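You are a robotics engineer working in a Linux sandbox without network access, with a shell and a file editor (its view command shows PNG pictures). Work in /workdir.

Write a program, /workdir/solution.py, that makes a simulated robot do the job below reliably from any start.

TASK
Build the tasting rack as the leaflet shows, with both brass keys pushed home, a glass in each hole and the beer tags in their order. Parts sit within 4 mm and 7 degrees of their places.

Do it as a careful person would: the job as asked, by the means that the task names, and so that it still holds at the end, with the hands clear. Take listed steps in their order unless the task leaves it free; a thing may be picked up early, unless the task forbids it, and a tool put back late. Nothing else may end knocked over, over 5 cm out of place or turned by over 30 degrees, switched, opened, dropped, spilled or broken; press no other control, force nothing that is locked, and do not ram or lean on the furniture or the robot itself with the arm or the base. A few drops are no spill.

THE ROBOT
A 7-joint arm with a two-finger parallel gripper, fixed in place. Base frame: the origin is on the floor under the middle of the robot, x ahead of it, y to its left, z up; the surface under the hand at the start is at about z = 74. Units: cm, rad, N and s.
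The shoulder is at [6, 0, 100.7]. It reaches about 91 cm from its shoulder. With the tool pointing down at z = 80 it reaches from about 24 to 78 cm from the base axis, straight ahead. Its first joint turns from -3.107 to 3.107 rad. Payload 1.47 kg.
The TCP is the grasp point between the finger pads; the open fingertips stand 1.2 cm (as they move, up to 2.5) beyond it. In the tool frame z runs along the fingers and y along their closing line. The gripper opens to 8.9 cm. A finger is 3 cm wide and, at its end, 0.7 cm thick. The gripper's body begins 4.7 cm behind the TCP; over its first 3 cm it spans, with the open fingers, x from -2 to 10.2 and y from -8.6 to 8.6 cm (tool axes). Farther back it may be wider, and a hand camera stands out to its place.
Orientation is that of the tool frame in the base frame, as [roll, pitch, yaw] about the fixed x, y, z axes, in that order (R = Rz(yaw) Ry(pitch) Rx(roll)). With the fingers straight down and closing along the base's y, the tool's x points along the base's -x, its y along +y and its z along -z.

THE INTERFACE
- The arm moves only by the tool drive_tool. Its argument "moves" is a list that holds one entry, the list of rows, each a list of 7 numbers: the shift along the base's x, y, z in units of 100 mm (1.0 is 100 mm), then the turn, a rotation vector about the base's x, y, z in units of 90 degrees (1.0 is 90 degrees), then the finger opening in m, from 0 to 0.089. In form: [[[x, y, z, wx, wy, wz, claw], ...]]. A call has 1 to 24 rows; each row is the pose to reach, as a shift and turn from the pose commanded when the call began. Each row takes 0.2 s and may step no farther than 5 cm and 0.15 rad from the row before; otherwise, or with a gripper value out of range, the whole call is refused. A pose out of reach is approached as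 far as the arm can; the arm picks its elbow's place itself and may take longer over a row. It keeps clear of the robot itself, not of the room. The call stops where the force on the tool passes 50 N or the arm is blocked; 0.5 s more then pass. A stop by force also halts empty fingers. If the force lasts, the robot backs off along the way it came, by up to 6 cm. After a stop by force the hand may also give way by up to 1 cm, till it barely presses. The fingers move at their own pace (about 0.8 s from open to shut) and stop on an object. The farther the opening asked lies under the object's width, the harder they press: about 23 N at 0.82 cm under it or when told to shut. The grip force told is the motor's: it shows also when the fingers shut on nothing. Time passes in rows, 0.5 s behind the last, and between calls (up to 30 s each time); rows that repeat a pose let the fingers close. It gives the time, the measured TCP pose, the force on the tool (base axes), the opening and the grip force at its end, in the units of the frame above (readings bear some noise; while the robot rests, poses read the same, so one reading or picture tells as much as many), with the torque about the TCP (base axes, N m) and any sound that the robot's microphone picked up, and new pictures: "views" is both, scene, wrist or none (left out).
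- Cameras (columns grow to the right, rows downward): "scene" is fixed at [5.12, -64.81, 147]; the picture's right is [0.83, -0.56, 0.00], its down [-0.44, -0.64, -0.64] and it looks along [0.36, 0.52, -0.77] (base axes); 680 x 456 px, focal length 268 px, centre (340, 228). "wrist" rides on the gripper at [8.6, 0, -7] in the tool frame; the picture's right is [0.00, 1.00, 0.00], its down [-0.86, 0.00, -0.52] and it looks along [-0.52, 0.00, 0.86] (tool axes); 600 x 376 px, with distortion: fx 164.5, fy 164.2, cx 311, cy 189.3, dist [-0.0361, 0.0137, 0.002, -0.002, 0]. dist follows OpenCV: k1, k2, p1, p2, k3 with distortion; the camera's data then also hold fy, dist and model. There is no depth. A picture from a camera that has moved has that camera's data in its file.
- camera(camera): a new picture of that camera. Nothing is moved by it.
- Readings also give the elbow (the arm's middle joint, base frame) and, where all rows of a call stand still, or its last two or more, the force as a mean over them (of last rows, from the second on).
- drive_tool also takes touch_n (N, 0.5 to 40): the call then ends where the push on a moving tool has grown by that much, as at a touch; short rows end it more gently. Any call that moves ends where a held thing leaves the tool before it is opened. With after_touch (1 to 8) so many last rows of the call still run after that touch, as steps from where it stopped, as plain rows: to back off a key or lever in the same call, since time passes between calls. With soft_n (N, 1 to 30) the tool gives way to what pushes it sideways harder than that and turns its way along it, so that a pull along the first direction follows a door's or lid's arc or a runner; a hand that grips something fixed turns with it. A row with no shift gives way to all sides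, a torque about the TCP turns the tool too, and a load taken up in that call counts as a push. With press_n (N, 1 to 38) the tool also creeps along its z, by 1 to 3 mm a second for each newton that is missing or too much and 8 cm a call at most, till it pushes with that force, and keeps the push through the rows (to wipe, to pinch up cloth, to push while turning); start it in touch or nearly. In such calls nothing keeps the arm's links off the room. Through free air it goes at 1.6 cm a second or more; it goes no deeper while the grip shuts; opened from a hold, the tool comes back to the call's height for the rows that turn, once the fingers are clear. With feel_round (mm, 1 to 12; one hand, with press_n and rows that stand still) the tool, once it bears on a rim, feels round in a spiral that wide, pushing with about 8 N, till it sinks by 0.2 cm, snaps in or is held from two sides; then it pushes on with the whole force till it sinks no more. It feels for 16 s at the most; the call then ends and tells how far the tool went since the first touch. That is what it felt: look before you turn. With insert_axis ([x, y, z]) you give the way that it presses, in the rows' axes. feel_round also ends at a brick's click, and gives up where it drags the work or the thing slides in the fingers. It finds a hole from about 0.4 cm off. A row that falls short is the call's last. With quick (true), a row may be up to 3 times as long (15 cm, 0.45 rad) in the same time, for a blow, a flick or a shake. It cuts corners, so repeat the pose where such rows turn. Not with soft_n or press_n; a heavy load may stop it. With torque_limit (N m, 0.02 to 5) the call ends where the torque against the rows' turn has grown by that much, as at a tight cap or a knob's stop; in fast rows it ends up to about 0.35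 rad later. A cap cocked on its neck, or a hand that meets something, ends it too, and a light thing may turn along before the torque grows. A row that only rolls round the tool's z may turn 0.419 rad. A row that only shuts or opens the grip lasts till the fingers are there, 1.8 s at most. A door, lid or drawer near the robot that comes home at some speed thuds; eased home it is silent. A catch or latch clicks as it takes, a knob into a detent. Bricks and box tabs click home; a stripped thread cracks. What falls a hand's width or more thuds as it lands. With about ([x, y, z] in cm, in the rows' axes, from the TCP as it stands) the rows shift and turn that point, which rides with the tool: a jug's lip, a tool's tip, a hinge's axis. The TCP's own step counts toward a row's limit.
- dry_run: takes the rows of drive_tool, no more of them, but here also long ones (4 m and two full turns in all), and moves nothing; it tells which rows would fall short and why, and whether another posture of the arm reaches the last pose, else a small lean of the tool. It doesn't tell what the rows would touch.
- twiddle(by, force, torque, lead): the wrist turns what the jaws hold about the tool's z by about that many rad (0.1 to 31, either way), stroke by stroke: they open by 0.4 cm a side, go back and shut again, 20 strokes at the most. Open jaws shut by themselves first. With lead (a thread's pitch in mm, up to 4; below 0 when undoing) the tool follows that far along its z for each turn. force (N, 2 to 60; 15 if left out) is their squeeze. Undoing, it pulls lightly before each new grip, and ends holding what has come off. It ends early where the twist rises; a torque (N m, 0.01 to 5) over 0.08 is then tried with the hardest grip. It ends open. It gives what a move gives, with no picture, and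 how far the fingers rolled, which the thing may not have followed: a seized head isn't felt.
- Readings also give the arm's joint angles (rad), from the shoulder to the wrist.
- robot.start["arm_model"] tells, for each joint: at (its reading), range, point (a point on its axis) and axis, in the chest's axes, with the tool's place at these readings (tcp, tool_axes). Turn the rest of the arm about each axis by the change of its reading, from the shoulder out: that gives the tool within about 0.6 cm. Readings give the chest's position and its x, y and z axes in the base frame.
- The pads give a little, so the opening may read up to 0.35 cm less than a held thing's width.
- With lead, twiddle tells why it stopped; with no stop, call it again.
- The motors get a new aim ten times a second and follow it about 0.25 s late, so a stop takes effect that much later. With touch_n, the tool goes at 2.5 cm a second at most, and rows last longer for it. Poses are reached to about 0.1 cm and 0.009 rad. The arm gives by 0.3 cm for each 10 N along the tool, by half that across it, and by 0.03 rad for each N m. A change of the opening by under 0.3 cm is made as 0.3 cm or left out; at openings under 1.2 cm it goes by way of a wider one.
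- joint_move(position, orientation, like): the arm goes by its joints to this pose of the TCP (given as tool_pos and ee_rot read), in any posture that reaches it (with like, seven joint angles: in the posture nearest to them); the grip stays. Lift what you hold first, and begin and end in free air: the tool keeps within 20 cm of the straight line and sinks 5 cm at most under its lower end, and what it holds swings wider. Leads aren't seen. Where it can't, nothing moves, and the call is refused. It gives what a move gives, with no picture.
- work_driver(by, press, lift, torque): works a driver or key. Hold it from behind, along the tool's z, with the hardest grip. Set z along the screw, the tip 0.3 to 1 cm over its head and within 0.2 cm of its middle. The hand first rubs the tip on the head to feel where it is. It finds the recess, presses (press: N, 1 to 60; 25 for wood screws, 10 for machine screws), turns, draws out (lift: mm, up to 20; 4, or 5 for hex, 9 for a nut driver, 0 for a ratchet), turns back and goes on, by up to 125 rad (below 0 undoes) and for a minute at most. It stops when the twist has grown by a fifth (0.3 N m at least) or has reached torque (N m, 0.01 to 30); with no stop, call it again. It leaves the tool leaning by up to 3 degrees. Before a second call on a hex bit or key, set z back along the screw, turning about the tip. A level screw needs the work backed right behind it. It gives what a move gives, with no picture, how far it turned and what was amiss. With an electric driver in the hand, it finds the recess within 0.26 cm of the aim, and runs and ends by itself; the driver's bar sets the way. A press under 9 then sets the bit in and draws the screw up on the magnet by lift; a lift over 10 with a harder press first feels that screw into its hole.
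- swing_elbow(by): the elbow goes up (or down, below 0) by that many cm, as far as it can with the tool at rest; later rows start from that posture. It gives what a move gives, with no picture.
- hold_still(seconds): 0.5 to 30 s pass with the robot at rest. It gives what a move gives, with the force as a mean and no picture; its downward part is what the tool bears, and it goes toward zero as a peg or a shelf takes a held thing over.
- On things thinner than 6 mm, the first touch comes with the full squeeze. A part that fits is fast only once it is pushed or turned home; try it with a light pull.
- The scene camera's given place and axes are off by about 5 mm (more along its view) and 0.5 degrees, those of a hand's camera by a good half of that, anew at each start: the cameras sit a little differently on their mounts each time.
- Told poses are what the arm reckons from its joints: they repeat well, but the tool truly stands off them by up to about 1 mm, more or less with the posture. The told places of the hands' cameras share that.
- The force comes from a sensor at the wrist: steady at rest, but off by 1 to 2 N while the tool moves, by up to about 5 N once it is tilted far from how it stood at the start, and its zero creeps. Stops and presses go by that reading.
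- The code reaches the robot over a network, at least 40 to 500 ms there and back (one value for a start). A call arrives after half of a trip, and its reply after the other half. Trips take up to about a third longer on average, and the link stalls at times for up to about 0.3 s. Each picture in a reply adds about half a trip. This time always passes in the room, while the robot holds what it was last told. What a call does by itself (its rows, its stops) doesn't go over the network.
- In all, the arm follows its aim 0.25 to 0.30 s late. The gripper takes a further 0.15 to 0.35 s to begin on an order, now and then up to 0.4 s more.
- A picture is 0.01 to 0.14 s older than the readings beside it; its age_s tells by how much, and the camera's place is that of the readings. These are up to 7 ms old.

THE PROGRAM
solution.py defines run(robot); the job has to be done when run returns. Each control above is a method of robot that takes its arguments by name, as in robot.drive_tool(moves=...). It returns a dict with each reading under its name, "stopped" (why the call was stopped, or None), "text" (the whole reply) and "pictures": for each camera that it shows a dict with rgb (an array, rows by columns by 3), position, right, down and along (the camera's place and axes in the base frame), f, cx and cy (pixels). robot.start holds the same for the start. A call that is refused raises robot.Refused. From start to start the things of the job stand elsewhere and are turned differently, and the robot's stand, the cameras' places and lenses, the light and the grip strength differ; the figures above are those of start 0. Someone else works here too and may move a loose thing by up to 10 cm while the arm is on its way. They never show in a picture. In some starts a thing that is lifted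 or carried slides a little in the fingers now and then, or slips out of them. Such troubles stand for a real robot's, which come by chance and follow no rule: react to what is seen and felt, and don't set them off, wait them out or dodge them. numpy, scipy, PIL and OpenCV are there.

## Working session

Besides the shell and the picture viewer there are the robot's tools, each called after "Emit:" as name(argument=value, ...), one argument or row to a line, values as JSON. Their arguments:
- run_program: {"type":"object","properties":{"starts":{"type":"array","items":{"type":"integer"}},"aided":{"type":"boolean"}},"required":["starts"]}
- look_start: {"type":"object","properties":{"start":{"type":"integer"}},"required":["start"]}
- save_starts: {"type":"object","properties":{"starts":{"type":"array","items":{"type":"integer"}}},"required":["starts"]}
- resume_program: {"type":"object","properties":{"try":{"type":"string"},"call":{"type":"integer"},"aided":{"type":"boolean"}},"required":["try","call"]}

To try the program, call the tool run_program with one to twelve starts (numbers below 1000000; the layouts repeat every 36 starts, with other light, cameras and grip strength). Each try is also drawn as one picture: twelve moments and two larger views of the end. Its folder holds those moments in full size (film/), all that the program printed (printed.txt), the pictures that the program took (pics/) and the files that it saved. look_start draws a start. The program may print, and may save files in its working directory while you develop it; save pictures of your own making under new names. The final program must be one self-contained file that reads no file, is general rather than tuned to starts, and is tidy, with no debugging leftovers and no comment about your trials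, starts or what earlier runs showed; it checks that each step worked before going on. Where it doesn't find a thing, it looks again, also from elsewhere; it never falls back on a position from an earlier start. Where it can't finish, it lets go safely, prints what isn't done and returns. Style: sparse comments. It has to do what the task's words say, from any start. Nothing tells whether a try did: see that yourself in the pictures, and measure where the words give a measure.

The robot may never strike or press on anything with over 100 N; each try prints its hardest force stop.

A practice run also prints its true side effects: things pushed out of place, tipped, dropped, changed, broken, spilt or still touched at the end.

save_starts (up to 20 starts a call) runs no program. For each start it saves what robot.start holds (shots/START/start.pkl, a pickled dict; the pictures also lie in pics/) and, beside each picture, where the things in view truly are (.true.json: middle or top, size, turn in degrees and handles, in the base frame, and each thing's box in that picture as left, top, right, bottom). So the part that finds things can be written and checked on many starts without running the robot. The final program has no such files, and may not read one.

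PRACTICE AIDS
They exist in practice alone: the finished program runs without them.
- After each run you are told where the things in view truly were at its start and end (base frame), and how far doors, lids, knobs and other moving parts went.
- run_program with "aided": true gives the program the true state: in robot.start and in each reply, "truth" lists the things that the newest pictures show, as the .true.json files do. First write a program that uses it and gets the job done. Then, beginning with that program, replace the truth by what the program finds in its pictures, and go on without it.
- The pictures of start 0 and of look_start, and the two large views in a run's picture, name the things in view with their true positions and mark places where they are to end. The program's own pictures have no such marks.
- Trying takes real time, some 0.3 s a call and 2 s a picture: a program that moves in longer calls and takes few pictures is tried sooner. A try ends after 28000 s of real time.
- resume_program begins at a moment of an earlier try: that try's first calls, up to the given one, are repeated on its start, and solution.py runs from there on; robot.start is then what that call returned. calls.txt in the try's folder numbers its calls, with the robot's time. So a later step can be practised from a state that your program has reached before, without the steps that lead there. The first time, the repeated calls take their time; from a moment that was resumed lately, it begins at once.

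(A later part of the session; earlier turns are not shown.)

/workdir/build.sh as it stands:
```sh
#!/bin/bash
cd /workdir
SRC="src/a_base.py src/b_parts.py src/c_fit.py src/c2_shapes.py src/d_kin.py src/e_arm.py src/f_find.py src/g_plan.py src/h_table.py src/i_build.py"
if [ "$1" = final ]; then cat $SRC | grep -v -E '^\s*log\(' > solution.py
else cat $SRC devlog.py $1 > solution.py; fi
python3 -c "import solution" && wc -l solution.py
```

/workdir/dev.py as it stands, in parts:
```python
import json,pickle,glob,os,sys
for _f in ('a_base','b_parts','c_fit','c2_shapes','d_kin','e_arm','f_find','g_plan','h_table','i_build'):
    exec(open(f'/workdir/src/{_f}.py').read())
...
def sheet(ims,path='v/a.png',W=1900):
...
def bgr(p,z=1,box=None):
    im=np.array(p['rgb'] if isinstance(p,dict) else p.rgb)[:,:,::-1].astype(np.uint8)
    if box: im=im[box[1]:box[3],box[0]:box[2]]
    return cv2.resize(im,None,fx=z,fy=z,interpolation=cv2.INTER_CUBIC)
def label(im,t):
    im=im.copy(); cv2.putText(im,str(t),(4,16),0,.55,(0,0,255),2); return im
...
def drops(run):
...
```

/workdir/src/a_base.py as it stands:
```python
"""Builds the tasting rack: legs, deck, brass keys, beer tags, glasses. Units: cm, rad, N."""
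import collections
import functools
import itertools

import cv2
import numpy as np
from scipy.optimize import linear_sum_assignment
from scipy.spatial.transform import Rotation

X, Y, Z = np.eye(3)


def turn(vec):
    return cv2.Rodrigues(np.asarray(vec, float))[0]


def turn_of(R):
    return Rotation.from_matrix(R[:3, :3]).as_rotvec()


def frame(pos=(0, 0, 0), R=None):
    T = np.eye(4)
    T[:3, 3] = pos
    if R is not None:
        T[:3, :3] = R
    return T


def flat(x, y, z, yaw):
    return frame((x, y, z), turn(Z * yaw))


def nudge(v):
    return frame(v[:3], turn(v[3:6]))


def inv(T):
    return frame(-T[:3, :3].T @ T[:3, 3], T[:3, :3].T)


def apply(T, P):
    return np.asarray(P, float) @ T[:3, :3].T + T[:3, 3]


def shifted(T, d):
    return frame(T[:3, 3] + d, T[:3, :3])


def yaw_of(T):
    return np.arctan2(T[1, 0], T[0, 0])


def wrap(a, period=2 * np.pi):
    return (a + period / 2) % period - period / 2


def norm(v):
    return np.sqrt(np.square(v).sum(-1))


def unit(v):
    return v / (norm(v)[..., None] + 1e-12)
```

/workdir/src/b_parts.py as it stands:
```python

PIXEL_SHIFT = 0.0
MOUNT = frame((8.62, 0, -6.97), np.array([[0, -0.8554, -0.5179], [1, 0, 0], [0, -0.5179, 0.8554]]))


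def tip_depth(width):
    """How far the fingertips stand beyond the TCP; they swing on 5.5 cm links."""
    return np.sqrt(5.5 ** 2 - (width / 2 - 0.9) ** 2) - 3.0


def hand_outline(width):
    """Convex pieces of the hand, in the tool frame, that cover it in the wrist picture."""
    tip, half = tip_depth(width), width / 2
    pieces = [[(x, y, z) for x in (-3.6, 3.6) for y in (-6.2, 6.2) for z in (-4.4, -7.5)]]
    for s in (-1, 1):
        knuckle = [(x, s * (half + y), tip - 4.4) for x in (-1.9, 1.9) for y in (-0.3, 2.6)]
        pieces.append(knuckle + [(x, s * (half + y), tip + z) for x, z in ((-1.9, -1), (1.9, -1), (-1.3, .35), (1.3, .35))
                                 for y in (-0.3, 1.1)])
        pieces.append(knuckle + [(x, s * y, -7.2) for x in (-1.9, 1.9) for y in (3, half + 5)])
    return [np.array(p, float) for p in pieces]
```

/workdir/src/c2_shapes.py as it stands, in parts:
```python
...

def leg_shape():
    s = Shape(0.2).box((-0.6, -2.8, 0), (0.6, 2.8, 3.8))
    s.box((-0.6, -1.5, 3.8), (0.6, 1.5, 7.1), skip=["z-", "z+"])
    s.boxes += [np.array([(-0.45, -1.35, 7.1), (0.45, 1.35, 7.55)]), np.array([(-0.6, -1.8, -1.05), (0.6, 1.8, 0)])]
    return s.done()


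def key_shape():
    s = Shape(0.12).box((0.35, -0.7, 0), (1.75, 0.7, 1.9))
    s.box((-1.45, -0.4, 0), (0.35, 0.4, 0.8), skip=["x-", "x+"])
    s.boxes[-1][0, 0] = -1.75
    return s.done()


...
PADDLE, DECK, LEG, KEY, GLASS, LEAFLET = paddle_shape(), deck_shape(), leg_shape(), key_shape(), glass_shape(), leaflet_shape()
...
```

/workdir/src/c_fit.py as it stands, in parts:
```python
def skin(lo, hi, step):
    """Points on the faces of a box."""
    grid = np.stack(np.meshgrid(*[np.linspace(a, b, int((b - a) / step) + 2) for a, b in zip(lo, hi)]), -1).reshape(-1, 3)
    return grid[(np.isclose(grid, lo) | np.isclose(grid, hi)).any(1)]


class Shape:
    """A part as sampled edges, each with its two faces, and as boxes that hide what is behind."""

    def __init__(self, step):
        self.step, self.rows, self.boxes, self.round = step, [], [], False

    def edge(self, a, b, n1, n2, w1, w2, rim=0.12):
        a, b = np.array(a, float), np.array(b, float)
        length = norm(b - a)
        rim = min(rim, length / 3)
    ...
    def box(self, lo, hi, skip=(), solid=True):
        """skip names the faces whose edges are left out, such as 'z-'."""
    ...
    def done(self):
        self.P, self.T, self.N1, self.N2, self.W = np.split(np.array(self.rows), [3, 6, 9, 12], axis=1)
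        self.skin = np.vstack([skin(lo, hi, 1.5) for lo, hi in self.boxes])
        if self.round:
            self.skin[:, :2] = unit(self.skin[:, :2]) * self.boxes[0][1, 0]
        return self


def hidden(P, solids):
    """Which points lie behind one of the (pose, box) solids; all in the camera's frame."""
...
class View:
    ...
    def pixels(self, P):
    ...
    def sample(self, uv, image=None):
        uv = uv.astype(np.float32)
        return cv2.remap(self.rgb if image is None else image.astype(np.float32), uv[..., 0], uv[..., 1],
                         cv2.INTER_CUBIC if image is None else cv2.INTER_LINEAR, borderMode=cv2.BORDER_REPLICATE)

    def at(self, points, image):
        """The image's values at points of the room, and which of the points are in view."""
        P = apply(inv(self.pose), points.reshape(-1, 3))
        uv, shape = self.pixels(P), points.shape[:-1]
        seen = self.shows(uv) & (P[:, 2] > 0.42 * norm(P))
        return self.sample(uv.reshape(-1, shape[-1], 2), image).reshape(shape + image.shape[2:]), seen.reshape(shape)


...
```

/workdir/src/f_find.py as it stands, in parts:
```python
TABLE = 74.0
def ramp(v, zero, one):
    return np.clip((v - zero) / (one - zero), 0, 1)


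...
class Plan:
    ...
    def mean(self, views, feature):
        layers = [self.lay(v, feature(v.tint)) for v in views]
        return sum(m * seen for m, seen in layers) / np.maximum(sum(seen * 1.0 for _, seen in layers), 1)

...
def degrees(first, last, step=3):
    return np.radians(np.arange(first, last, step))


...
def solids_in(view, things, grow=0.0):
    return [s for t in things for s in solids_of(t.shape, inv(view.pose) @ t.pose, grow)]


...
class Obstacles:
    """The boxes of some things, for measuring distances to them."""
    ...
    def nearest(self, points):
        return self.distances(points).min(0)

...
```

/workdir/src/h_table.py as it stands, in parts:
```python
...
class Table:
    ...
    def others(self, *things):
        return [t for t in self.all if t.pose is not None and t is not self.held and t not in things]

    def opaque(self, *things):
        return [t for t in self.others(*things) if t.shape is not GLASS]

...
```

View /workdir/v/a.png

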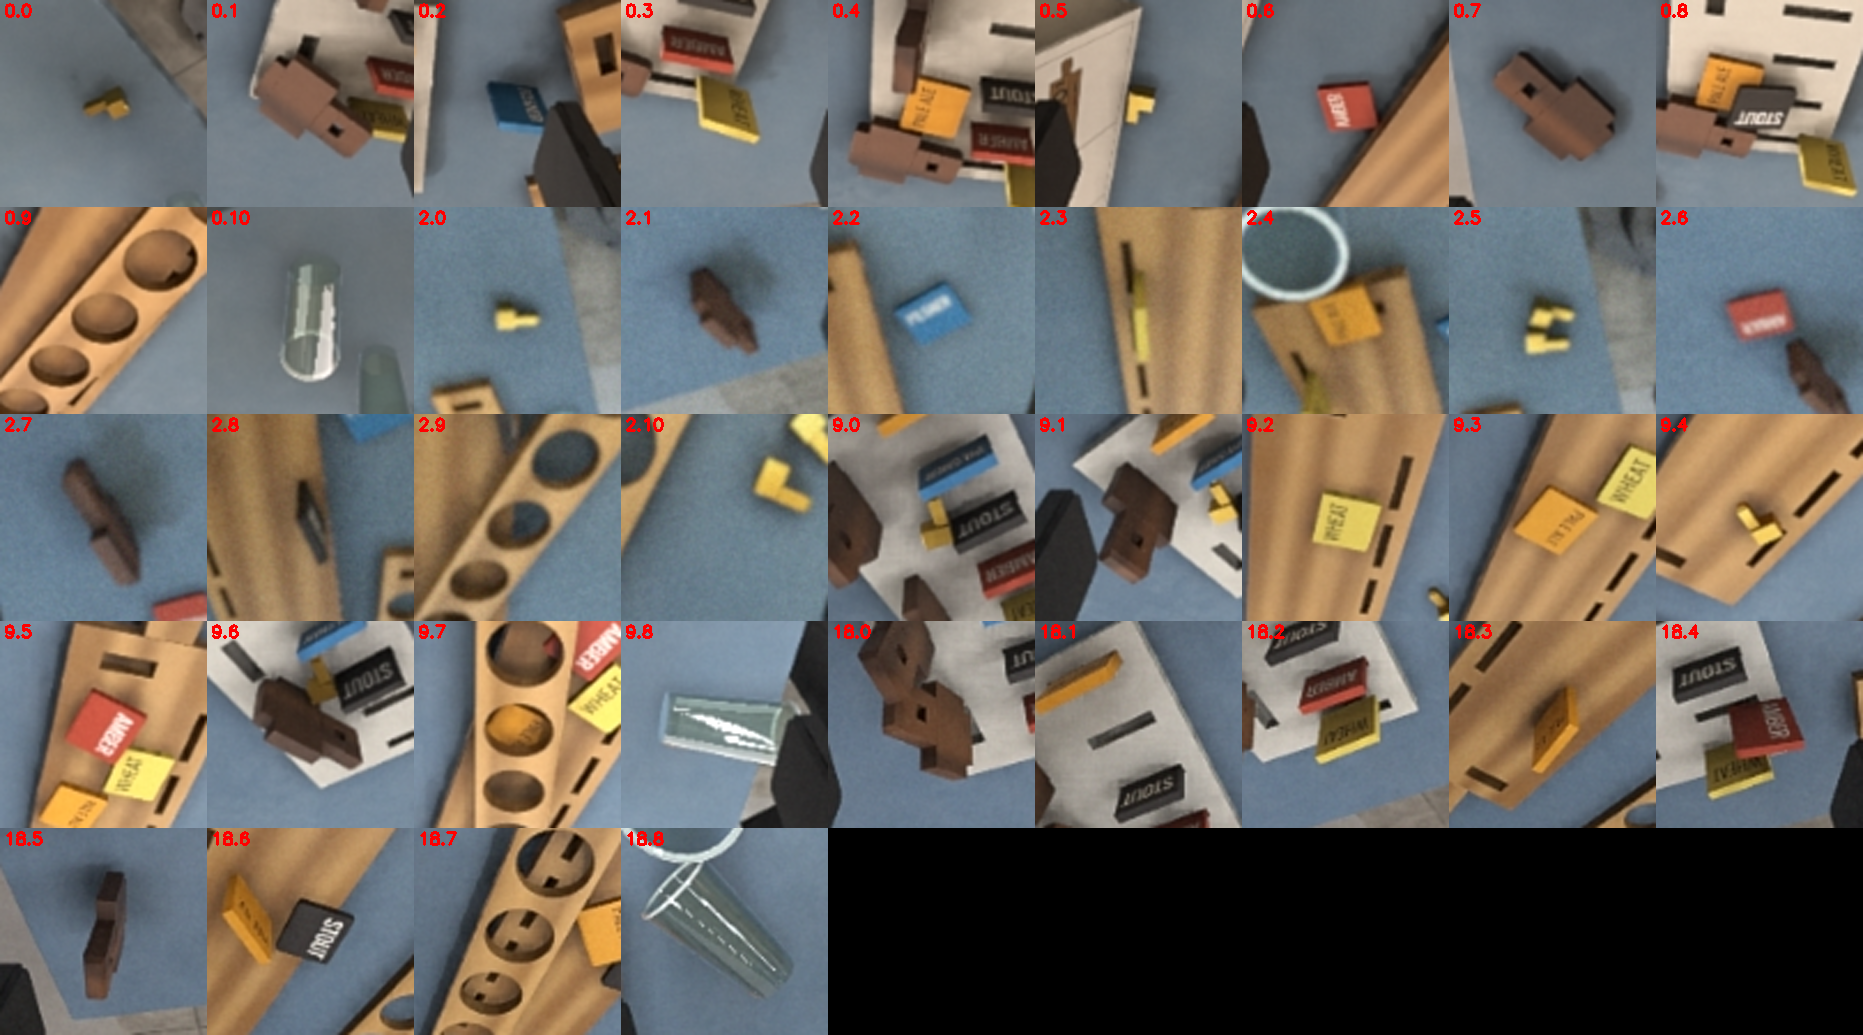

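```bash
cd /workdir && cat > q4.py <<'E'
exec(open('/workdir/dev.py').read())
S=collections.defaultdict(list); rng=np.random.default_rng(0)
for r in (0,2,9,18):
    for k,(name,table,thing,dropped,V,t,where) in enumerate(drops(f'013_start{r}')):
        for v in V:
            if t and t['centre'][2]>70 and name not in('glass','deck'):
                c=np.array([t['centre']])+rng.normal(size=(6,3))*(.05 if name=='key' else .4)*(1,1,.3)
                val,seen=v.at(c,v.tint); seen&=~hidden(apply(inv(v.pose),c),solids_in(v,table.opaque(),0))
                if name!='key': S[name,'fallen']+=list(val[seen])
            if k>1: continue
            for th in table.opaque():
                P=np.vstack([skin(lo+.02,hi-.02,.35 if th.shape in(KEY,) else .7)for lo,hi in th.shape.boxes[:1]])
                lo,hi=th.shape.boxes[0]; inner=(np.minimum(P-lo,hi-P)>.25).sum(1)>=2; P=P[inner]
                if len(P)==0: continue
                P=apply(th.pose,P[rng.permutation(len(P))[:80]])
                val,seen=v.at(P,v.tint); Q=apply(inv(v.pose),P); seen&=~hidden(Q,solids_in(v,table.others(th),.2)+solids_in(v,[th],-.06))&(norm(Q)<40)
                S[th.name,'']+=list(val[seen])
for r in ():pass
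import PIL.Image
im=np.full((2*560,3*620,3),255,np.uint8)
col={'paddle':(90,150,220),'deck':(90,150,220),'block':(170,170,170),'leaflet':(200,200,200),'leg':(30,50,100),'key':(0,160,0),'pilsner tag':(200,100,0),'wheat tag':(0,220,220),'pale ale tag':(255,0,255),'amber tag':(0,0,255),'stout tag':(0,0,0)}
for (n,f),val in sorted(S.items()):
    val=np.array(val)
    if len(val)==0: continue
    print(n,f,len(val),np.percentile(val,10,0).round(2),np.median(val,0).round(2),np.percentile(val,90,0).round(2))
    if n=='deck': continue
    for w,g,b in val[rng.permutation(len(val))[:400]]:
        cv2.circle(im,(int(300+w*330),int(560-g*900)),2+bool(f),col[n],-1)
        cv2.circle(im,(int(1300+w*280),int(400-b*400)),2+bool(f),col[n],-1)
cv2.imwrite('v/a.png',im)
E
python3 q4.py
```

```text
amber tag  663 [ 0.56 -0.22 -1.14] [ 0.78 -0.15 -0.66] [ 1.   -0.08 -0.23]
amber tag fallen 120 [ 0.47 -0.3  -1.06] [ 0.98 -0.24 -0.2 ] [ 1.25 -0.08  0.37]
block  641 [ 0.28 -0.02 -0.56] [ 0.34 -0.    0.01] [0.42 0.01 0.36]
deck  410 [ 0.04 -0.01 -0.96] [ 0.75  0.03 -0.21] [0.9  0.06 0.13]
key  13 [ 0.91  0.17 -0.95] [ 1.    0.25 -0.89] [ 1.18  0.33 -0.06]
leaflet  10 [ 0.31 -0.01  0.26] [ 0.31 -0.01  0.36] [ 0.32 -0.    0.4 ]
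leg  1082 [ 0.42 -0.07 -1.24] [ 0.59 -0.04 -0.82] [ 0.78 -0.02 -0.38]
leg fallen 212 [ 0.5  -0.09 -1.28] [ 0.7  -0.07 -0.68] [ 0.85 -0.04 -0.25]
paddle  272 [ 0.69  0.   -0.73] [ 0.83  0.04 -0.02] [0.95 0.07 0.14]
pale ale tag  515 [ 0.88  0.04 -0.91] [ 1.22  0.13 -0.73] [ 1.45  0.21 -0.36]
pale ale tag fallen 119 [ 1.32  0.18 -0.72] [ 1.46  0.24 -0.06] [1.71 0.32 0.07]
pilsner tag  528 [-0.36 -0.02 -1.  ] [-0.07 -0.   -0.58] [ 0.16  0.05 -0.15]
pilsner tag fallen 60 [-0.61 -0.01 -0.77] [-0.38  0.05 -0.05] [0.06 0.09 0.2 ]
stout tag  669 [ 0.31 -0.03 -1.39] [ 0.36 -0.01 -0.78] [ 0.42  0.01 -0.36]
stout tag fallen 90 [ 0.29 -0.04 -0.86] [ 0.33 -0.02 -0.5 ] [ 0.42 -0.01  0.08]
wheat tag  708 [ 0.71  0.1  -1.  ] [ 0.94  0.19 -0.64] [1.1  0.26 0.02]
wheat tag fallen 120 [ 0.86  0.2  -0.64] [1.03 0.26 0.  ] [1.15 0.3  0.23]
```

View /workdir/v/a.png

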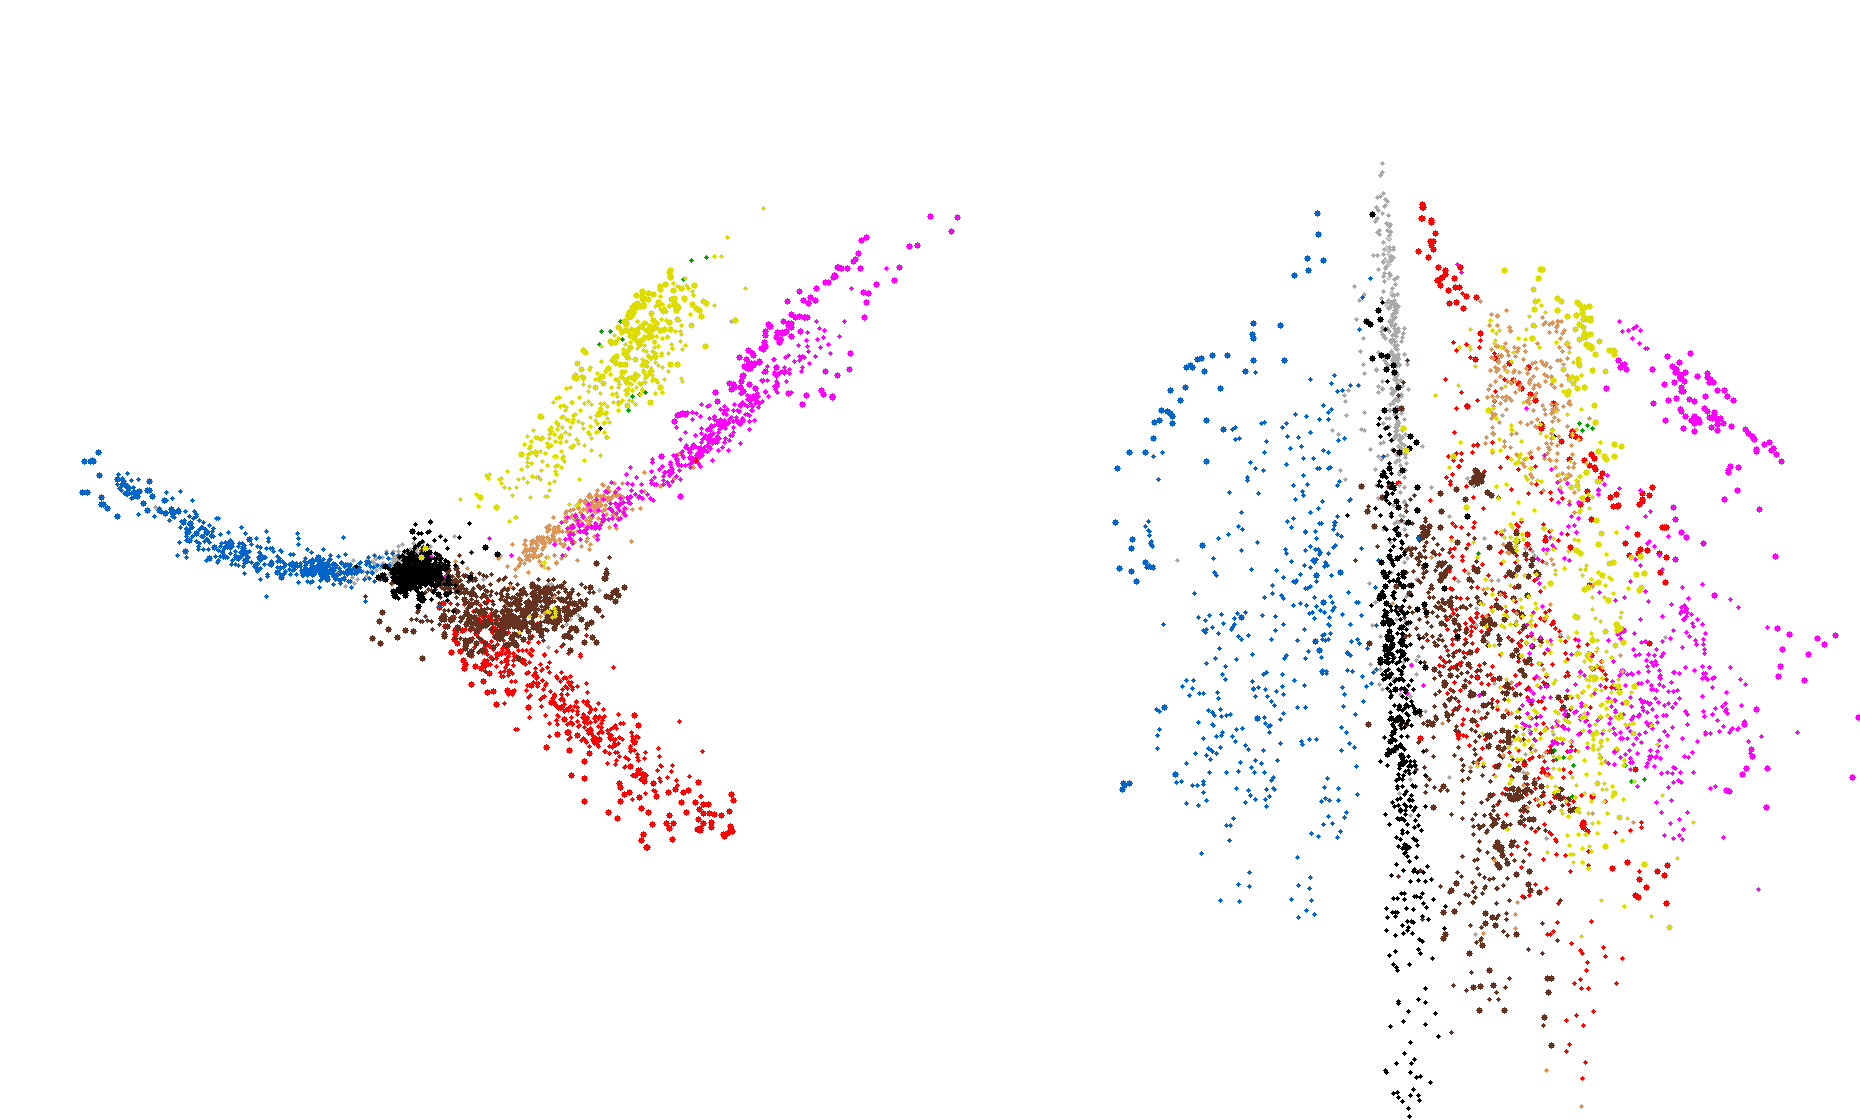

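```bash
cd /workdir && python3 - <<'E'
exec(open('/workdir/dev.py').read())
D={r:drops(f'013_start{r}') for r in (0,9,18)}
ims=[]
def ortho(v,c,z,half,px=44):
    s=np.arange(-half,half,1/px); x,y=np.meshgrid(s,s)
    P=np.stack([c[0]+x,c[1]-y,0*x+z],-1); uv=v.pixels(apply(inv(v.pose),P.reshape(-1,3))).reshape(P.shape[:2]+(2,))
    return np.clip(v.sample(uv),0,255)[:,:,::-1].astype(np.uint8)
for r,k,z,half in ((0,7,75.2,5.5),(9,2,76.8,3.5),(0,6,74.7,3.5),(9,4,77.5,3)):
    name,table,thing,dropped,V,t,where=D[r][k]
    ims.append(np.mean([ortho(v,t['centre'],z,half) for v in V],0).astype(np.uint8))
    print(t)
for r,k in ((18,8),(9,8),(0,10)):
    name,table,thing,dropped,V,t,where=D[r][k]; print(t)
    for v in V:
        uv=v.pixels(apply(inv(v.pose),[t['centre']]))[0].astype(int)
        im=cv2.copyMakeBorder(bgr(v),100,100,100,100,0)[uv[1]+50:uv[1]+150,uv[0]+50:uv[0]+150]
        if im.shape[:2]==(100,100): ims.append(cv2.resize(im,None,fx=2.3,fy=2.3,interpolation=cv2.INTER_CUBIC))
sheet(ims,W=1400)
E
```

```text
{'name': 'rack leg', 'centre': [35.3, 62.8, 74.6], 'size': [1.2, 5.6, 8.6], 'yaw': -165.0, 'tilt': 90, 'foot_top_z': [74.0, 75.2]}
{'name': 'wheat tag', 'centre': [53.9, 31.4, 76.4], 'size': [4.6, 0.7, 4.2], 'yaw': -46.0, 'tilt': 90, 'foot_top_z': [76.1, 76.8]}
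{'name': 'amber tag', 'centre': [55.2, 8.6, 74.3], 'size': [4.6, 0.7, 4.2], 'yaw': 128.0, 'tilt': 90, 'foot_top_z': [74.0, 74.7]}
{'name': 'brass key', 'centre': [40.0, 43.4, 76.8], 'size': [3.5, 1.4, 1.9], 'yaw': -159.0, 'tilt': 90, 'foot_top_z': [76.1, 77.5]}
{'name': 'flight glass', 'centre': [50.5, 13.6, 76.3], 'size': [5.2, 5.2, 9.5], 'yaw': -89.0, 'tilt': 86, 'foot_top_z': [72.4, 80.2]}
{'name': 'flight glass', 'centre': [39.0, 10.4, 76.3], 'size': [5.2, 5.2, 9.5], 'yaw': -50.0, 'tilt': 86, 'foot_top_z': [73.1, 79.5]}
{'name': 'flight glass', 'centre': [47.7, -49.2, 76.3], 'size': [5.2, 5.2, 9.5], 'yaw': -37.0, 'tilt': 86, 'foot_top_z': [72.4, 80.2]}
```

View /workdir/v/a.png

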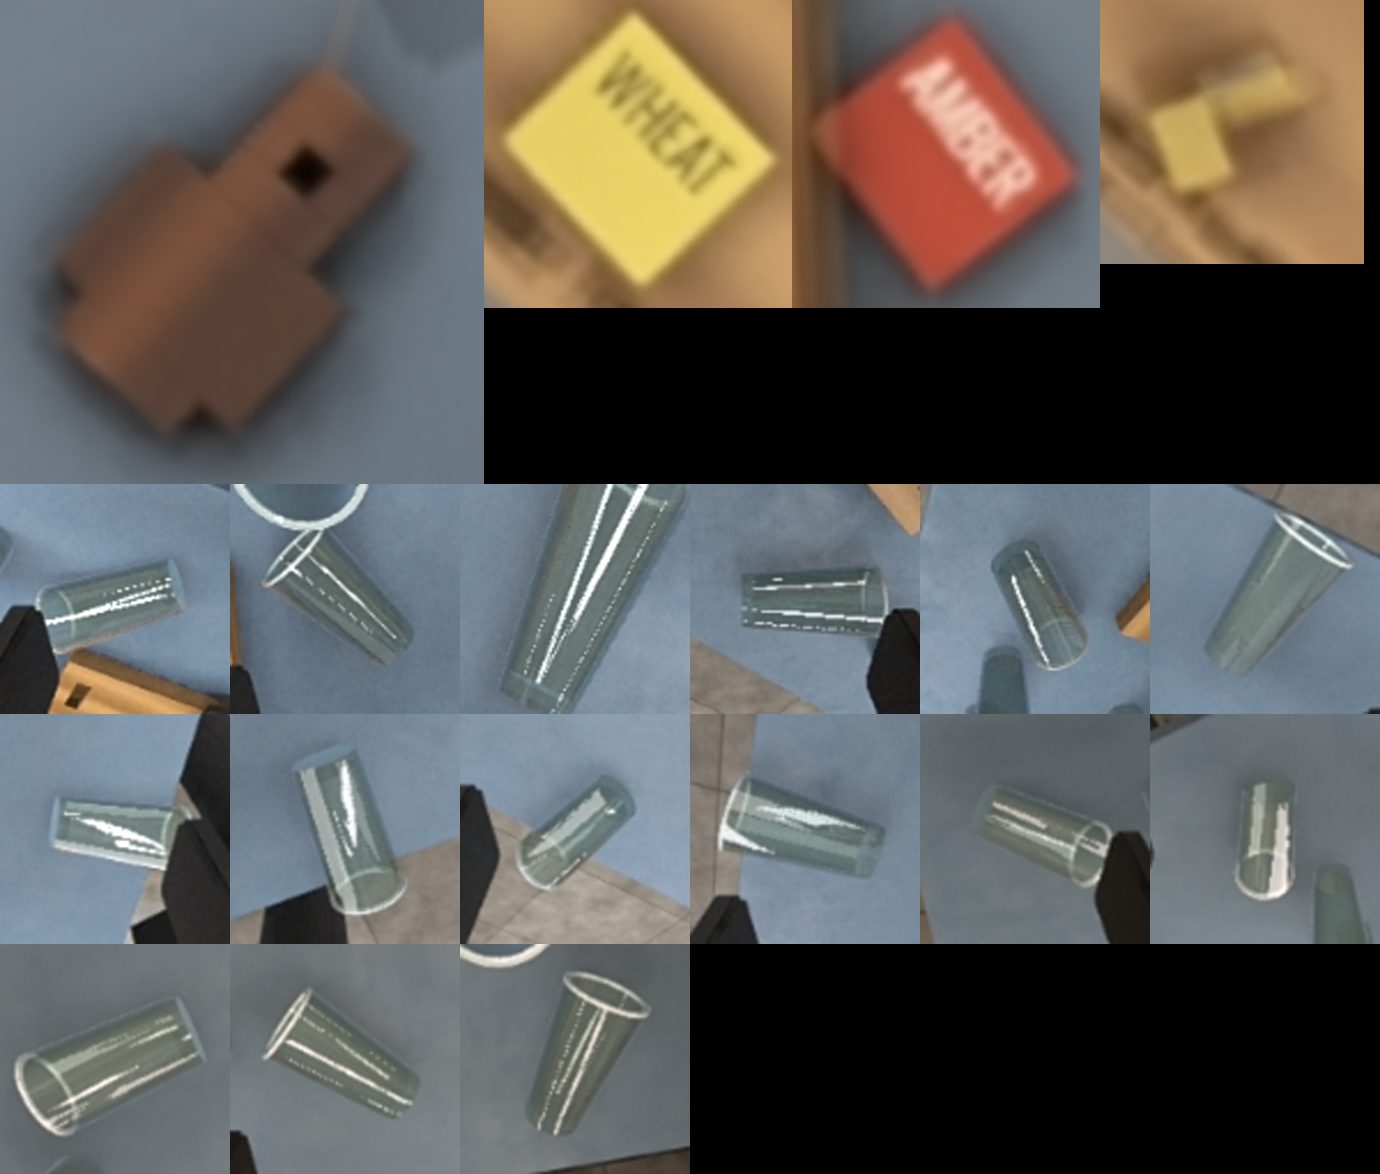

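```bash
cd /workdir && python3 - <<'E'
p='src/c2_shapes.py'; s=open(p).read()
a=s.index('def leg_shape'); b=s.index('def key_shape')
s=s[:a]+'''def leg_shape():
    s = Shape(0.2).box((-0.6, -2.8, 0), (0.6, 2.8, 3.8))
    s.box((-0.6, -1.5, 3.8), (0.6, 1.5, 7.1), skip=["z-", "z+"])
    s.box((-0.45, -1.35, 7.1), (0.45, 1.35, 7.55), skip=["z-"])
    s.box((-0.6, -1.8, -1.05), (0.6, 1.8, 0), skip=["z+"])
    return s.done()


'''+s[b:]
open(p,'w').write(s)
E
cat > q5.py <<'E'
exec(open('/workdir/dev.py').read())
def neutral(t): return t[...,0]-0.35
FE={'key':lambda t: ramp(t[...,1]-.15*neutral(t),0,.05)*ramp(t[...,0],.35,.65),
 'leg':lambda t: ramp(.1*neutral(t)-t[...,1],.015,.05)*ramp(t[...,0],.25,.45)*ramp(t[...,2],.1,-.1),
 'pale ale tag':lambda t: ramp(t[...,0]-.25*t[...,2],.95,1.2),
 'amber tag':lambda t: ramp(t[...,1],-.04,-.1),
 'pilsner tag':lambda t: ramp(-t[...,0]-.6*np.minimum(t[...,2],0),.15,.32)*ramp(t[...,0],.25,.15),
 'stout tag':lambda t: ramp(np.abs(neutral(t)),.18,.1)*ramp(t[...,2],-.25,-.45),
 'glass':lambda t: ramp(t[...,1],.015,.04)*ramp(t[...,0],.55,.4),
 'deck':is_wood}
FE['wheat tag']=FE['key']
if __name__=='__main__':
  ims=[]
  for r in (0,2,9,18):
    for k,(name,table,thing,dropped,V,t,where) in enumerate(drops(f'013_start{r}')):
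        if t is None or t['centre'][2]<70 or name=='deck': continue
        for v in (V[1],):
            uv=v.pixels(apply(inv(v.pose),[t['centre']]))[0].astype(int)
            f=(FE[name](cv2.GaussianBlur(v.tint,(0,0),.7))*255).astype(np.uint8)
            im=cv2.copyMakeBorder(np.dstack([f]*3),100,100,100,100,0)[uv[1]+55:uv[1]+145,uv[0]+55:uv[0]+145]
            if im.shape[:2]==(90,90): ims.append(label(cv2.resize(im,None,fx=1.8,fy=1.8,interpolation=cv2.INTER_CUBIC),f'{r}.{k} {name[:5]}'))
  sheet(ims,W=1500)
E
python3 q5.py
```

```text
(no output)
```

View /workdir/v/a.png

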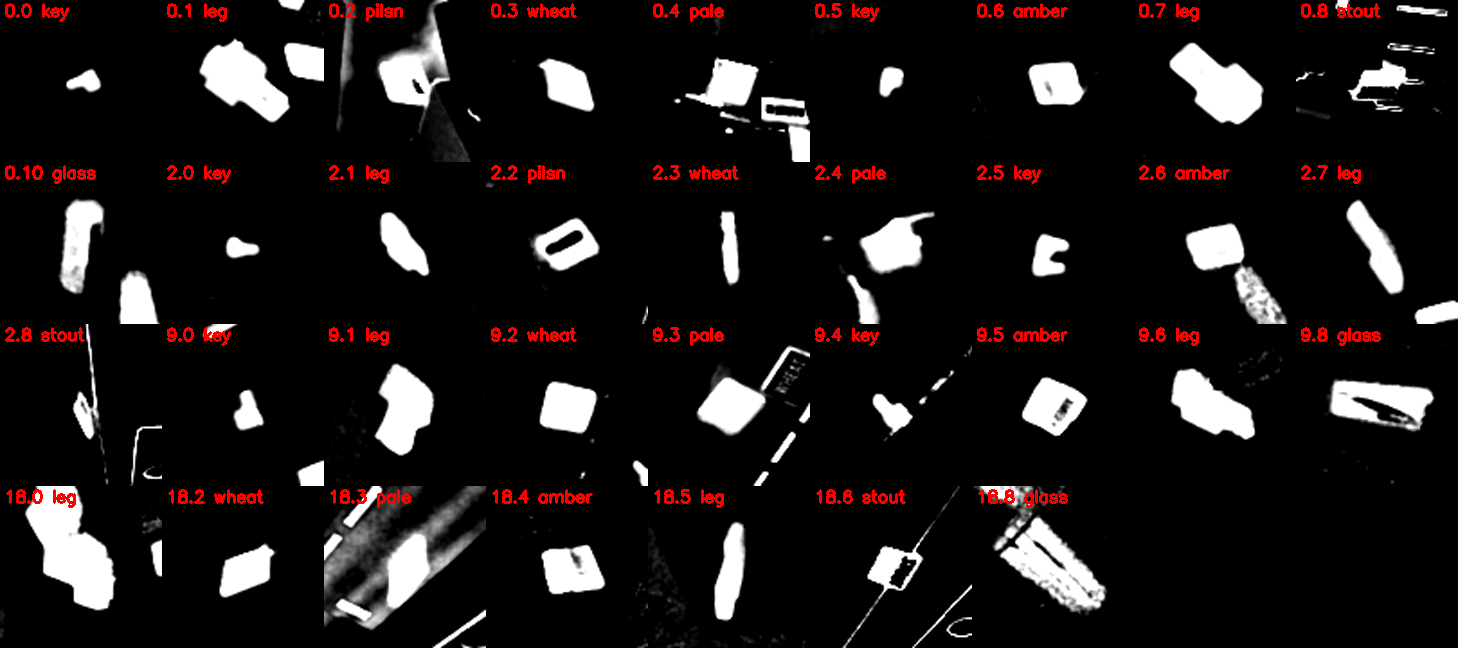

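```bash
cd /workdir && python3 - <<'E'
p='src/c_fit.py'; s=open(p).read()
s=s.replace('''        self.skin = np.vstack([skin(lo, hi, 1.5) for lo, hi in self.boxes])
        if self.round:
            self.skin[:, :2] = unit(self.skin[:, :2]) * self.boxes[0][1, 0]
        return self
''','''        self.skin = self.surface(1.5)
        self.middle, self.size = (self.skin.min(0) + self.skin.max(0)) / 2, norm(np.ptp(self.skin, axis=0))
        return self

    def surface(self, step):
        points = np.vstack([skin(lo, hi, step) for lo, hi in self.boxes])
        if self.round:
            points[:, :2] = unit(points[:, :2]) * glass_radius(points[:, 2:])
        return points
''')
s=s.replace('''class Shape:
''','''def glass_radius(height):
    return 1.95 + 0.65 * height / 9.5


class Shape:
''')
open(p,'w').write(s)
E
cat > src/f2_hull.py <<'E'


def is_yellow(t):
    return ramp(t[..., 1] - 0.15 * t[..., 0], -0.04, 0.04) * ramp(t[..., 0], 0.4, 0.7)


COLOURS = {
    "key": is_yellow,
    "wheat tag": is_yellow,
    "deck": is_wood,
    "leg": lambda t: ramp(0.1 * t[..., 0] - t[..., 1], 0.05, 0.085) * ramp(t[..., 0], 0.25, 0.45) * ramp(t[..., 2], 0.1, -0.1),
    "glass": lambda t: np.maximum(ramp(t[..., 1], 0.015, 0.04) * ramp(t[..., 0], 0.55, 0.4), ramp(t[..., 2], 0.5, 0.65)),
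    "pilsner tag": lambda t: ramp(-t[..., 0] - 0.6 * np.minimum(t[..., 2], 0), 0.15, 0.32) * ramp(t[..., 0], 0.25, 0.15),
    "pale ale tag": lambda t: ramp(t[..., 0] - 0.25 * t[..., 2], 1.0, 1.25),
    "amber tag": lambda t: ramp(t[..., 1], -0.05, -0.12),
    "stout tag": lambda t: ramp(np.abs(t[..., 0] - 0.35), 0.18, 0.1) * ramp(t[..., 2], -0.25, -0.45)}
SIDES = [turn(v) for v in (X * 0, X * np.pi, X * np.pi / 2, -X * np.pi / 2, Y * np.pi / 2, -Y * np.pi / 2)]


class Hull:
    """A grid of cells above the table, each with the votes of all views that it is filled by a thing of one colour."""

    def __init__(self, views, colour, others, centre, half, cell):
        self.cell, self.corner = cell, np.r_[centre[:2] - half, TABLE - cell / 2]
        counts = (int(2 * half / cell),) * 2 + (int(min(15, centre[2] - TABLE + half) / cell),)
        self.points = self.corner + cell * np.moveaxis(np.indices(counts), 0, -1)
        cells, self.votes = self.points.reshape(-1, 3), np.zeros(counts)
        near = [t for t in others if t.shape is not GLASS and Obstacles([t]).nearest(centre[None])[0] < half + 12]
        for view in views:
            value, seen = view.at(self.points, colour(cv2.GaussianBlur(view.tint, (0, 0), 0.6)))
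            P = apply(inv(view.pose), cells)
            covered, alike = np.zeros((2, len(P)), bool)
            covered[seen.ravel()] = hidden(P[seen.ravel()], solids_in(view, near, 0.05))
            likely = (seen & (value > 0.3)).ravel()
            alike[likely] = hidden(P[likely] * 4, solids_in(view, [t for t in others if t.shape.size < 12], 0.15))
            self.votes += (value - 0.65) * seen * ~(covered | alike).reshape(counts) / len(views)
        if near:
            self.votes[Obstacles(near).nearest(cells).reshape(counts) < -0.1] = -0.65
        self.votes[..., 0] = -0.65

    def likeliest(self, size):
        blurred = ndimage.gaussian_filter(np.maximum(self.votes, 0), 0.15 * size / self.cell, mode="constant")
        return self.points.reshape(-1, 3)[blurred.argmax()]

    def rate(self, points, turns, places):
        at = (np.einsum("nij,pj->inp", turns, points) + (places - self.corner).T[..., None]) / self.cell
        return ndimage.map_coordinates(self.votes, at, order=1, cval=-0.65).mean(1) - 0.004 * (places[:, 2] - TABLE)

    def poses(self, shape, spot, count=8):
        """Shakes many copies of the shape till they settle in the cells with most votes; gives the best distinct ones."""
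        random, points = np.random.default_rng(0), shape.surface(shape.size / 11) - shape.middle
        turns = np.array([turn(Z * yaw) @ side for side in SIDES for yaw in degrees(0, 360, 10)])
        places = spot + random.normal(size=(len(turns), 3)) * 0.05 * shape.size
        scores = self.rate(points, turns, places)
        for step in np.geomspace(0.15, 0.005, 120):
            moved = places + random.normal(size=places.shape) * step * shape.size * 0.5
            turned = Rotation.from_rotvec(random.normal(size=places.shape) * step).as_matrix() @ turns
            rated = self.rate(points, turned, moved)
            better = rated > scores
            turns[better], places[better], scores[better] = turned[better], moved[better], rated[better]
        found = []
        for k in np.argsort(-scores):
            pose = frame(places[k], turns[k]) @ frame(-shape.middle)
            outline = cKDTree(apply(pose, points + shape.middle))
            if len(found) < count and all(outline.query(apply(p, points + shape.middle))[0].mean() > 0.025 * shape.size for _, p in found):
                found.append((scores[k], pose))
        return found
E
sed -i 's/^from scipy.optimize import linear_sum_assignment/from scipy import ndimage\nfrom scipy.optimize import linear_sum_assignment\nfrom scipy.spatial import cKDTree/' src/a_base.py
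sed -i 's#src/f_find.py#src/f_find.py src/f2_hull.py#' build.sh; sed -i "s/'f_find',/'f_find','f2_hull',/" dev.py
cat > q6.py <<'E'
exec(open('/workdir/dev.py').read())
import time
def alldrops(runs=(0,2,9,18)):
    for r in runs:
        D=drops(f'013_start{r}')
        for k,d in enumerate(D):
            if d[5] is None or d[5]['centre'][2]<70 or (r,k)==(9,1): continue
            yield (r,k),d
def tilt_of(T): return np.degrees(np.arccos(T[2,2]))
if __name__=='__main__':
  for key,(name,table,thing,dropped,V,t,where) in alldrops():
    if name=='deck' or (len(sys.argv)>1 and not any(a in name for a in sys.argv[1:])): continue
    t0=time.time(); others=table.others(thing); c=np.array(t['centre'])
    spot=Hull(V,COLOURS[name],others,dropped[:3,3],15,.5).likeliest(thing.shape.size)
    t1=time.time()
    H=Hull(V,COLOURS[name],others,spot,thing.shape.size*.5+1.5,thing.shape.size/40); found=H.poses(thing.shape,spot)
    t2=time.time(); s=''
    for sc,p in found[:4]:
        thing.pose=p@frame(thing.shape.middle)@frame(-thing.shape.middle)
        fit,move=table.fit([thing],V,spread=(.3,.3,.3,.1,.1,.1),reaches=(3,2,1.5,1.5)); q=move@p
        s+=' | %.2f %.1f %3.0f > %.2f %.2f %3.0f'%(sc,norm(apply(p,thing.shape.middle)-c),tilt_of(p),fit.share,norm(apply(q,thing.shape.middle)-c),tilt_of(q))
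    print(key,name[:5],t['tilt'],'seed %.1f'%norm(spot-c),'%.0f+%.0fs'%(t1-t0,t2-t1),s,flush=True)
E
OMP_NUM_THREADS=1 python3 q6.py
```

```text
(0, 0) key 0 seed 1.0 0+2s  | -0.09 0.3  16 > 0.97 0.13   2 | -0.09 0.4  23 > 0.96 0.12   3 | -0.09 0.4  28 > 0.98 0.13   4 | -0.09 0.3  22 > 0.95 0.13   4
(0, 1) leg 66 seed 0.7 2+4s  | 0.16 0.1  67 > 0.71 0.14  65 | 0.16 0.1  67 > 0.72 0.14  65 | 0.14 0.1  68 > 0.72 0.14  65 | 0.14 0.2  72 > 0.71 0.14  65
(0, 2) pilsn 90 seed 0.9 2+4s  | 0.23 0.1  90 > 0.88 0.17  90 | 0.22 0.2  94 > 0.88 0.17  90 | 0.22 0.1   0 > 0.59 0.23   5 | 0.22 0.2  90 > 0.87 0.16  90
(0, 3) wheat 90 seed 0.4 1+6s  | 0.18 0.2  89 > 0.89 0.14  90 | 0.17 0.2  85 > 0.89 0.14  90 | 0.16 0.3  83 > 0.89 0.14  90 | 0.15 0.2  84 > 0.90 0.14  90
(0, 4) pale  90 seed 0.9 1+3s  | 0.11 0.6  90 > 0.66 0.50  88 | 0.10 0.6  90 > 0.59 0.42  92 | 0.10 0.7  90 > 0.67 0.51  92 | 0.10 0.7  89 > 0.51 0.67  96
(0, 5) key 90 seed 0.5 1+3s  | 0.09 0.5   4 > 0.47 0.40   8 | 0.09 0.5   9 > 0.63 0.14  11 | 0.09 0.5  14 > 0.53 0.46  20 | 0.09 0.6   9 > 0.60 0.23  14
(0, 6) amber 90 seed 1.3 1+2s  | 0.28 0.2  88 > 0.95 0.16  93 | 0.27 0.4  94 > 0.93 0.19  88 | 0.27 0.4  94 > 0.91 0.19  88 | 0.25 0.3  89 > 0.94 0.18  87
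(0, 7) leg 90 seed 1.6 1+2s  | 0.14 0.3  91 > 0.84 0.11  90 | 0.14 0.2  90 > 0.84 0.10  90 | 0.14 0.3  92 > 0.84 0.11  90 | 0.13 0.5  94 > 0.84 0.11  90
(0, 8) stout 90 seed 1.2 1+3s  | -0.07 1.3  90 > 0.45 1.43  95 | -0.07 0.5  90 > 0.63 0.41  97 | -0.07 1.3  33 > 0.39 1.37  40 | -0.07 1.2 142 > 0.41 1.16 137
(0, 10) glass 86 seed 0.4 0+1s  | -0.07 0.7  86 > 0.54 0.41  88 | -0.07 0.5  85 > 0.32 0.66  86 | -0.08 0.9  87 > 0.59 0.62  96 | -0.08 1.2  86 > 0.13 1.19  85
(2, 0) key 90 seed 1.2 0+3s  | -0.07 0.6   5 > 0.54 0.47   9 | -0.07 0.5   6 > 0.51 0.46  10 | -0.08 0.7  11 > 0.51 0.56  13 | -0.08 0.6  17 > 0.53 0.52  18
(2, 1) leg 90 seed 0.8 1+2s  | 0.08 0.1  97 > 0.77 0.19  90 | 0.07 0.2  89 > 0.77 0.19  90 | 0.07 0.2 105 > 0.76 0.19  90 | 0.06 0.4  87 > 0.78 0.18  90
(2, 2) pilsn 90 seed 1.1 1+2s  | 0.09 0.3  90 > 0.86 0.11  92 | 0.07 0.3  87 > 0.85 0.12  88 | 0.06 0.5  95 > 0.86 0.11  89 | 0.04 0.4  95 > 0.85 0.12  94
(2, 3) wheat 0 seed 0.6 1+3s  | 0.23 0.4  90 > 0.80 0.24  90 | 0.22 0.2 178 > 0.83 0.16 179 | 0.22 0.3   4 > 0.83 0.16   1 | 0.22 0.5  94 > 0.76 0.18  91
(2, 4) pale  90 seed 1.0 1+3s  | 0.23 0.4  91 > 0.56 0.35  90 | 0.23 0.4  90 > 0.63 0.28  91 | 0.23 0.4  90 > 0.95 0.21  92 | 0.22 0.4  90 > 0.95 0.21  92
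(2, 5) key 0 seed 3.0 1+3s  | -0.04 2.1 173 > 0.48 2.19 174 | -0.05 2.1 166 > 0.48 2.01 167 | -0.05 2.1 159 > 0.47 2.04 167 | -0.06 2.2   6 > 0.49 2.20   9
(2, 6) amber 90 seed 1.1 1+3s  | 0.32 0.3  91 > 0.95 0.22  89 | 0.31 0.4  93 > 0.93 0.23  90 | 0.31 0.4  92 > 0.97 0.22  92 | 0.31 0.4  89 > 0.95 0.23  89
(2, 7) leg 90 seed 19.4 1+2s  | 0.07 20.2 101 > 0.74 20.29  90 | 0.07 20.3  95 > 0.74 20.29  90 | 0.06 20.2  91 > 0.75 20.29  90 | 0.06 20.4 105 > 0.69 20.31  90
(2, 8) stout 0 seed 13.8 1+3s  | -0.16 13.9  90 > 0.34 13.88  90 | -0.16 14.2  90 > 0.35 13.99  91 | -0.16 13.8  90 > 0.36 13.88  86 | -0.16 14.3  89 > 0.27 14.28  88
(9, 0) key 90 seed 0.8 2+7s  | -0.02 0.3   2 > 0.52 0.46   7 | -0.02 0.3   1 > 0.55 0.44  11 | -0.03 0.5   4 > 0.50 0.46   8 | -0.03 0.5  11 > 0.53 0.60  11
(9, 2) wheat 90 seed 0.9 1+3s  | 0.27 0.3  90 > 0.94 0.11  91 | 0.25 0.3  90 > 0.94 0.11  89 | 0.24 0.4  91 > 0.94 0.11  91 | 0.23 0.4  89 > 0.93 0.11  89
(9, 3) pale  90 seed 0.9 1+3s  | 0.16 0.3  90 > 0.92 0.07  90 | 0.15 0.3  90 > 0.92 0.07  91 | 0.15 0.3  89 > 0.91 0.07  91 | 0.15 0.3  88 > 0.92 0.07  89
(9, 4) key 90 seed 17.2 1+4s  | 0.27 18.0  90 > 0.41 17.94  95 | 0.27 17.9  90 > 0.46 17.86  86 | 0.27 18.1  92 > 0.44 17.93  95 | 0.27 18.0  91 > 0.36 17.84  96
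(9, 5) amber 80 seed 0.8 1+2s  | 0.18 0.2  85 > 0.93 0.17  80 | 0.17 0.3  98 > 0.94 0.17 101 | 0.14 0.2  90 > 0.92 0.16  80 | 0.14 0.2  90 > 0.71 0.13  83
(9, 6) leg 90 seed 1.2 1+3s  | 0.13 0.1  97 > 0.80 0.14  90 | 0.13 0.1  92 > 0.81 0.14  90 | 0.13 0.3  88 > 0.80 0.14  90 | 0.12 0.0 104 > 0.74 0.11  90
(9, 8) glass 86 seed 1.0 0+2s  | -0.03 0.6  86 > 0.63 0.38  88 | -0.03 0.8  87 > 0.71 0.45  92 | -0.04 1.0  86 > 0.31 0.84  87 | -0.04 0.5  89 > 0.66 0.60  90
(18, 0) leg 62 seed 1.2 2+4s  | 0.20 0.3  68 > 0.79 0.08  62 | 0.20 0.5  73 > 0.79 0.08  62 | 0.19 0.9  83 > 0.39 0.64  83 | 0.19 1.2  91 > 0.38 1.25  94
(18, 2) wheat 0 seed 0.3 1+4s  | 0.14 0.2  91 > 0.84 0.34  90 | 0.14 0.2  87 > 0.89 0.27  90 | 0.13 0.3  88 > 0.85 0.34  90 | 0.13 0.1 177 > 0.96 0.07 180
(18, 3) pale  0 seed 0.6 1+3s  | 0.28 0.0 177 > 0.92 0.03 180 | 0.27 0.2 176 > 0.92 0.03 180 | 0.27 0.2   3 > 0.92 0.03   0 | 0.27 0.2  90 > 0.82 0.26  90
(18, 4) amber 90 seed 1.0 1+4s  | 0.17 0.2  90 > 0.94 0.14  90 | 0.16 0.3  90 > 0.93 0.14  90 | 0.16 0.3  95 > 0.94 0.14  90 | 0.16 0.2  97 > 0.93 0.14  90
(18, 5) leg 0 seed 13.2 0+2s  | 0.18 14.5  98 > 0.88 14.53  94 | 0.17 14.5 102 > 0.52 14.38  97 | 0.17 14.2 106 > 0.30 14.29 106 | 0.17 14.2 104 > 0.26 14.31 102
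(18, 6) stout 90 seed 1.1 1+3s  | -0.10 0.3  89 > 0.44 0.70  92 | -0.11 0.2  79 > 0.38 0.14  88 | -0.11 0.4  90 > 0.41 0.59  90 | -0.11 0.1  84 > 0.42 0.13  86
(18, 8) glass 86 seed 0.1 1+2s  | -0.04 1.6  85 > 0.39 1.76  83 | -0.04 1.3  86 > 0.36 1.34  80 | -0.05 1.5  86 > 0.23 1.36  83 | -0.05 1.1  83 > 0.43 1.04  83
```

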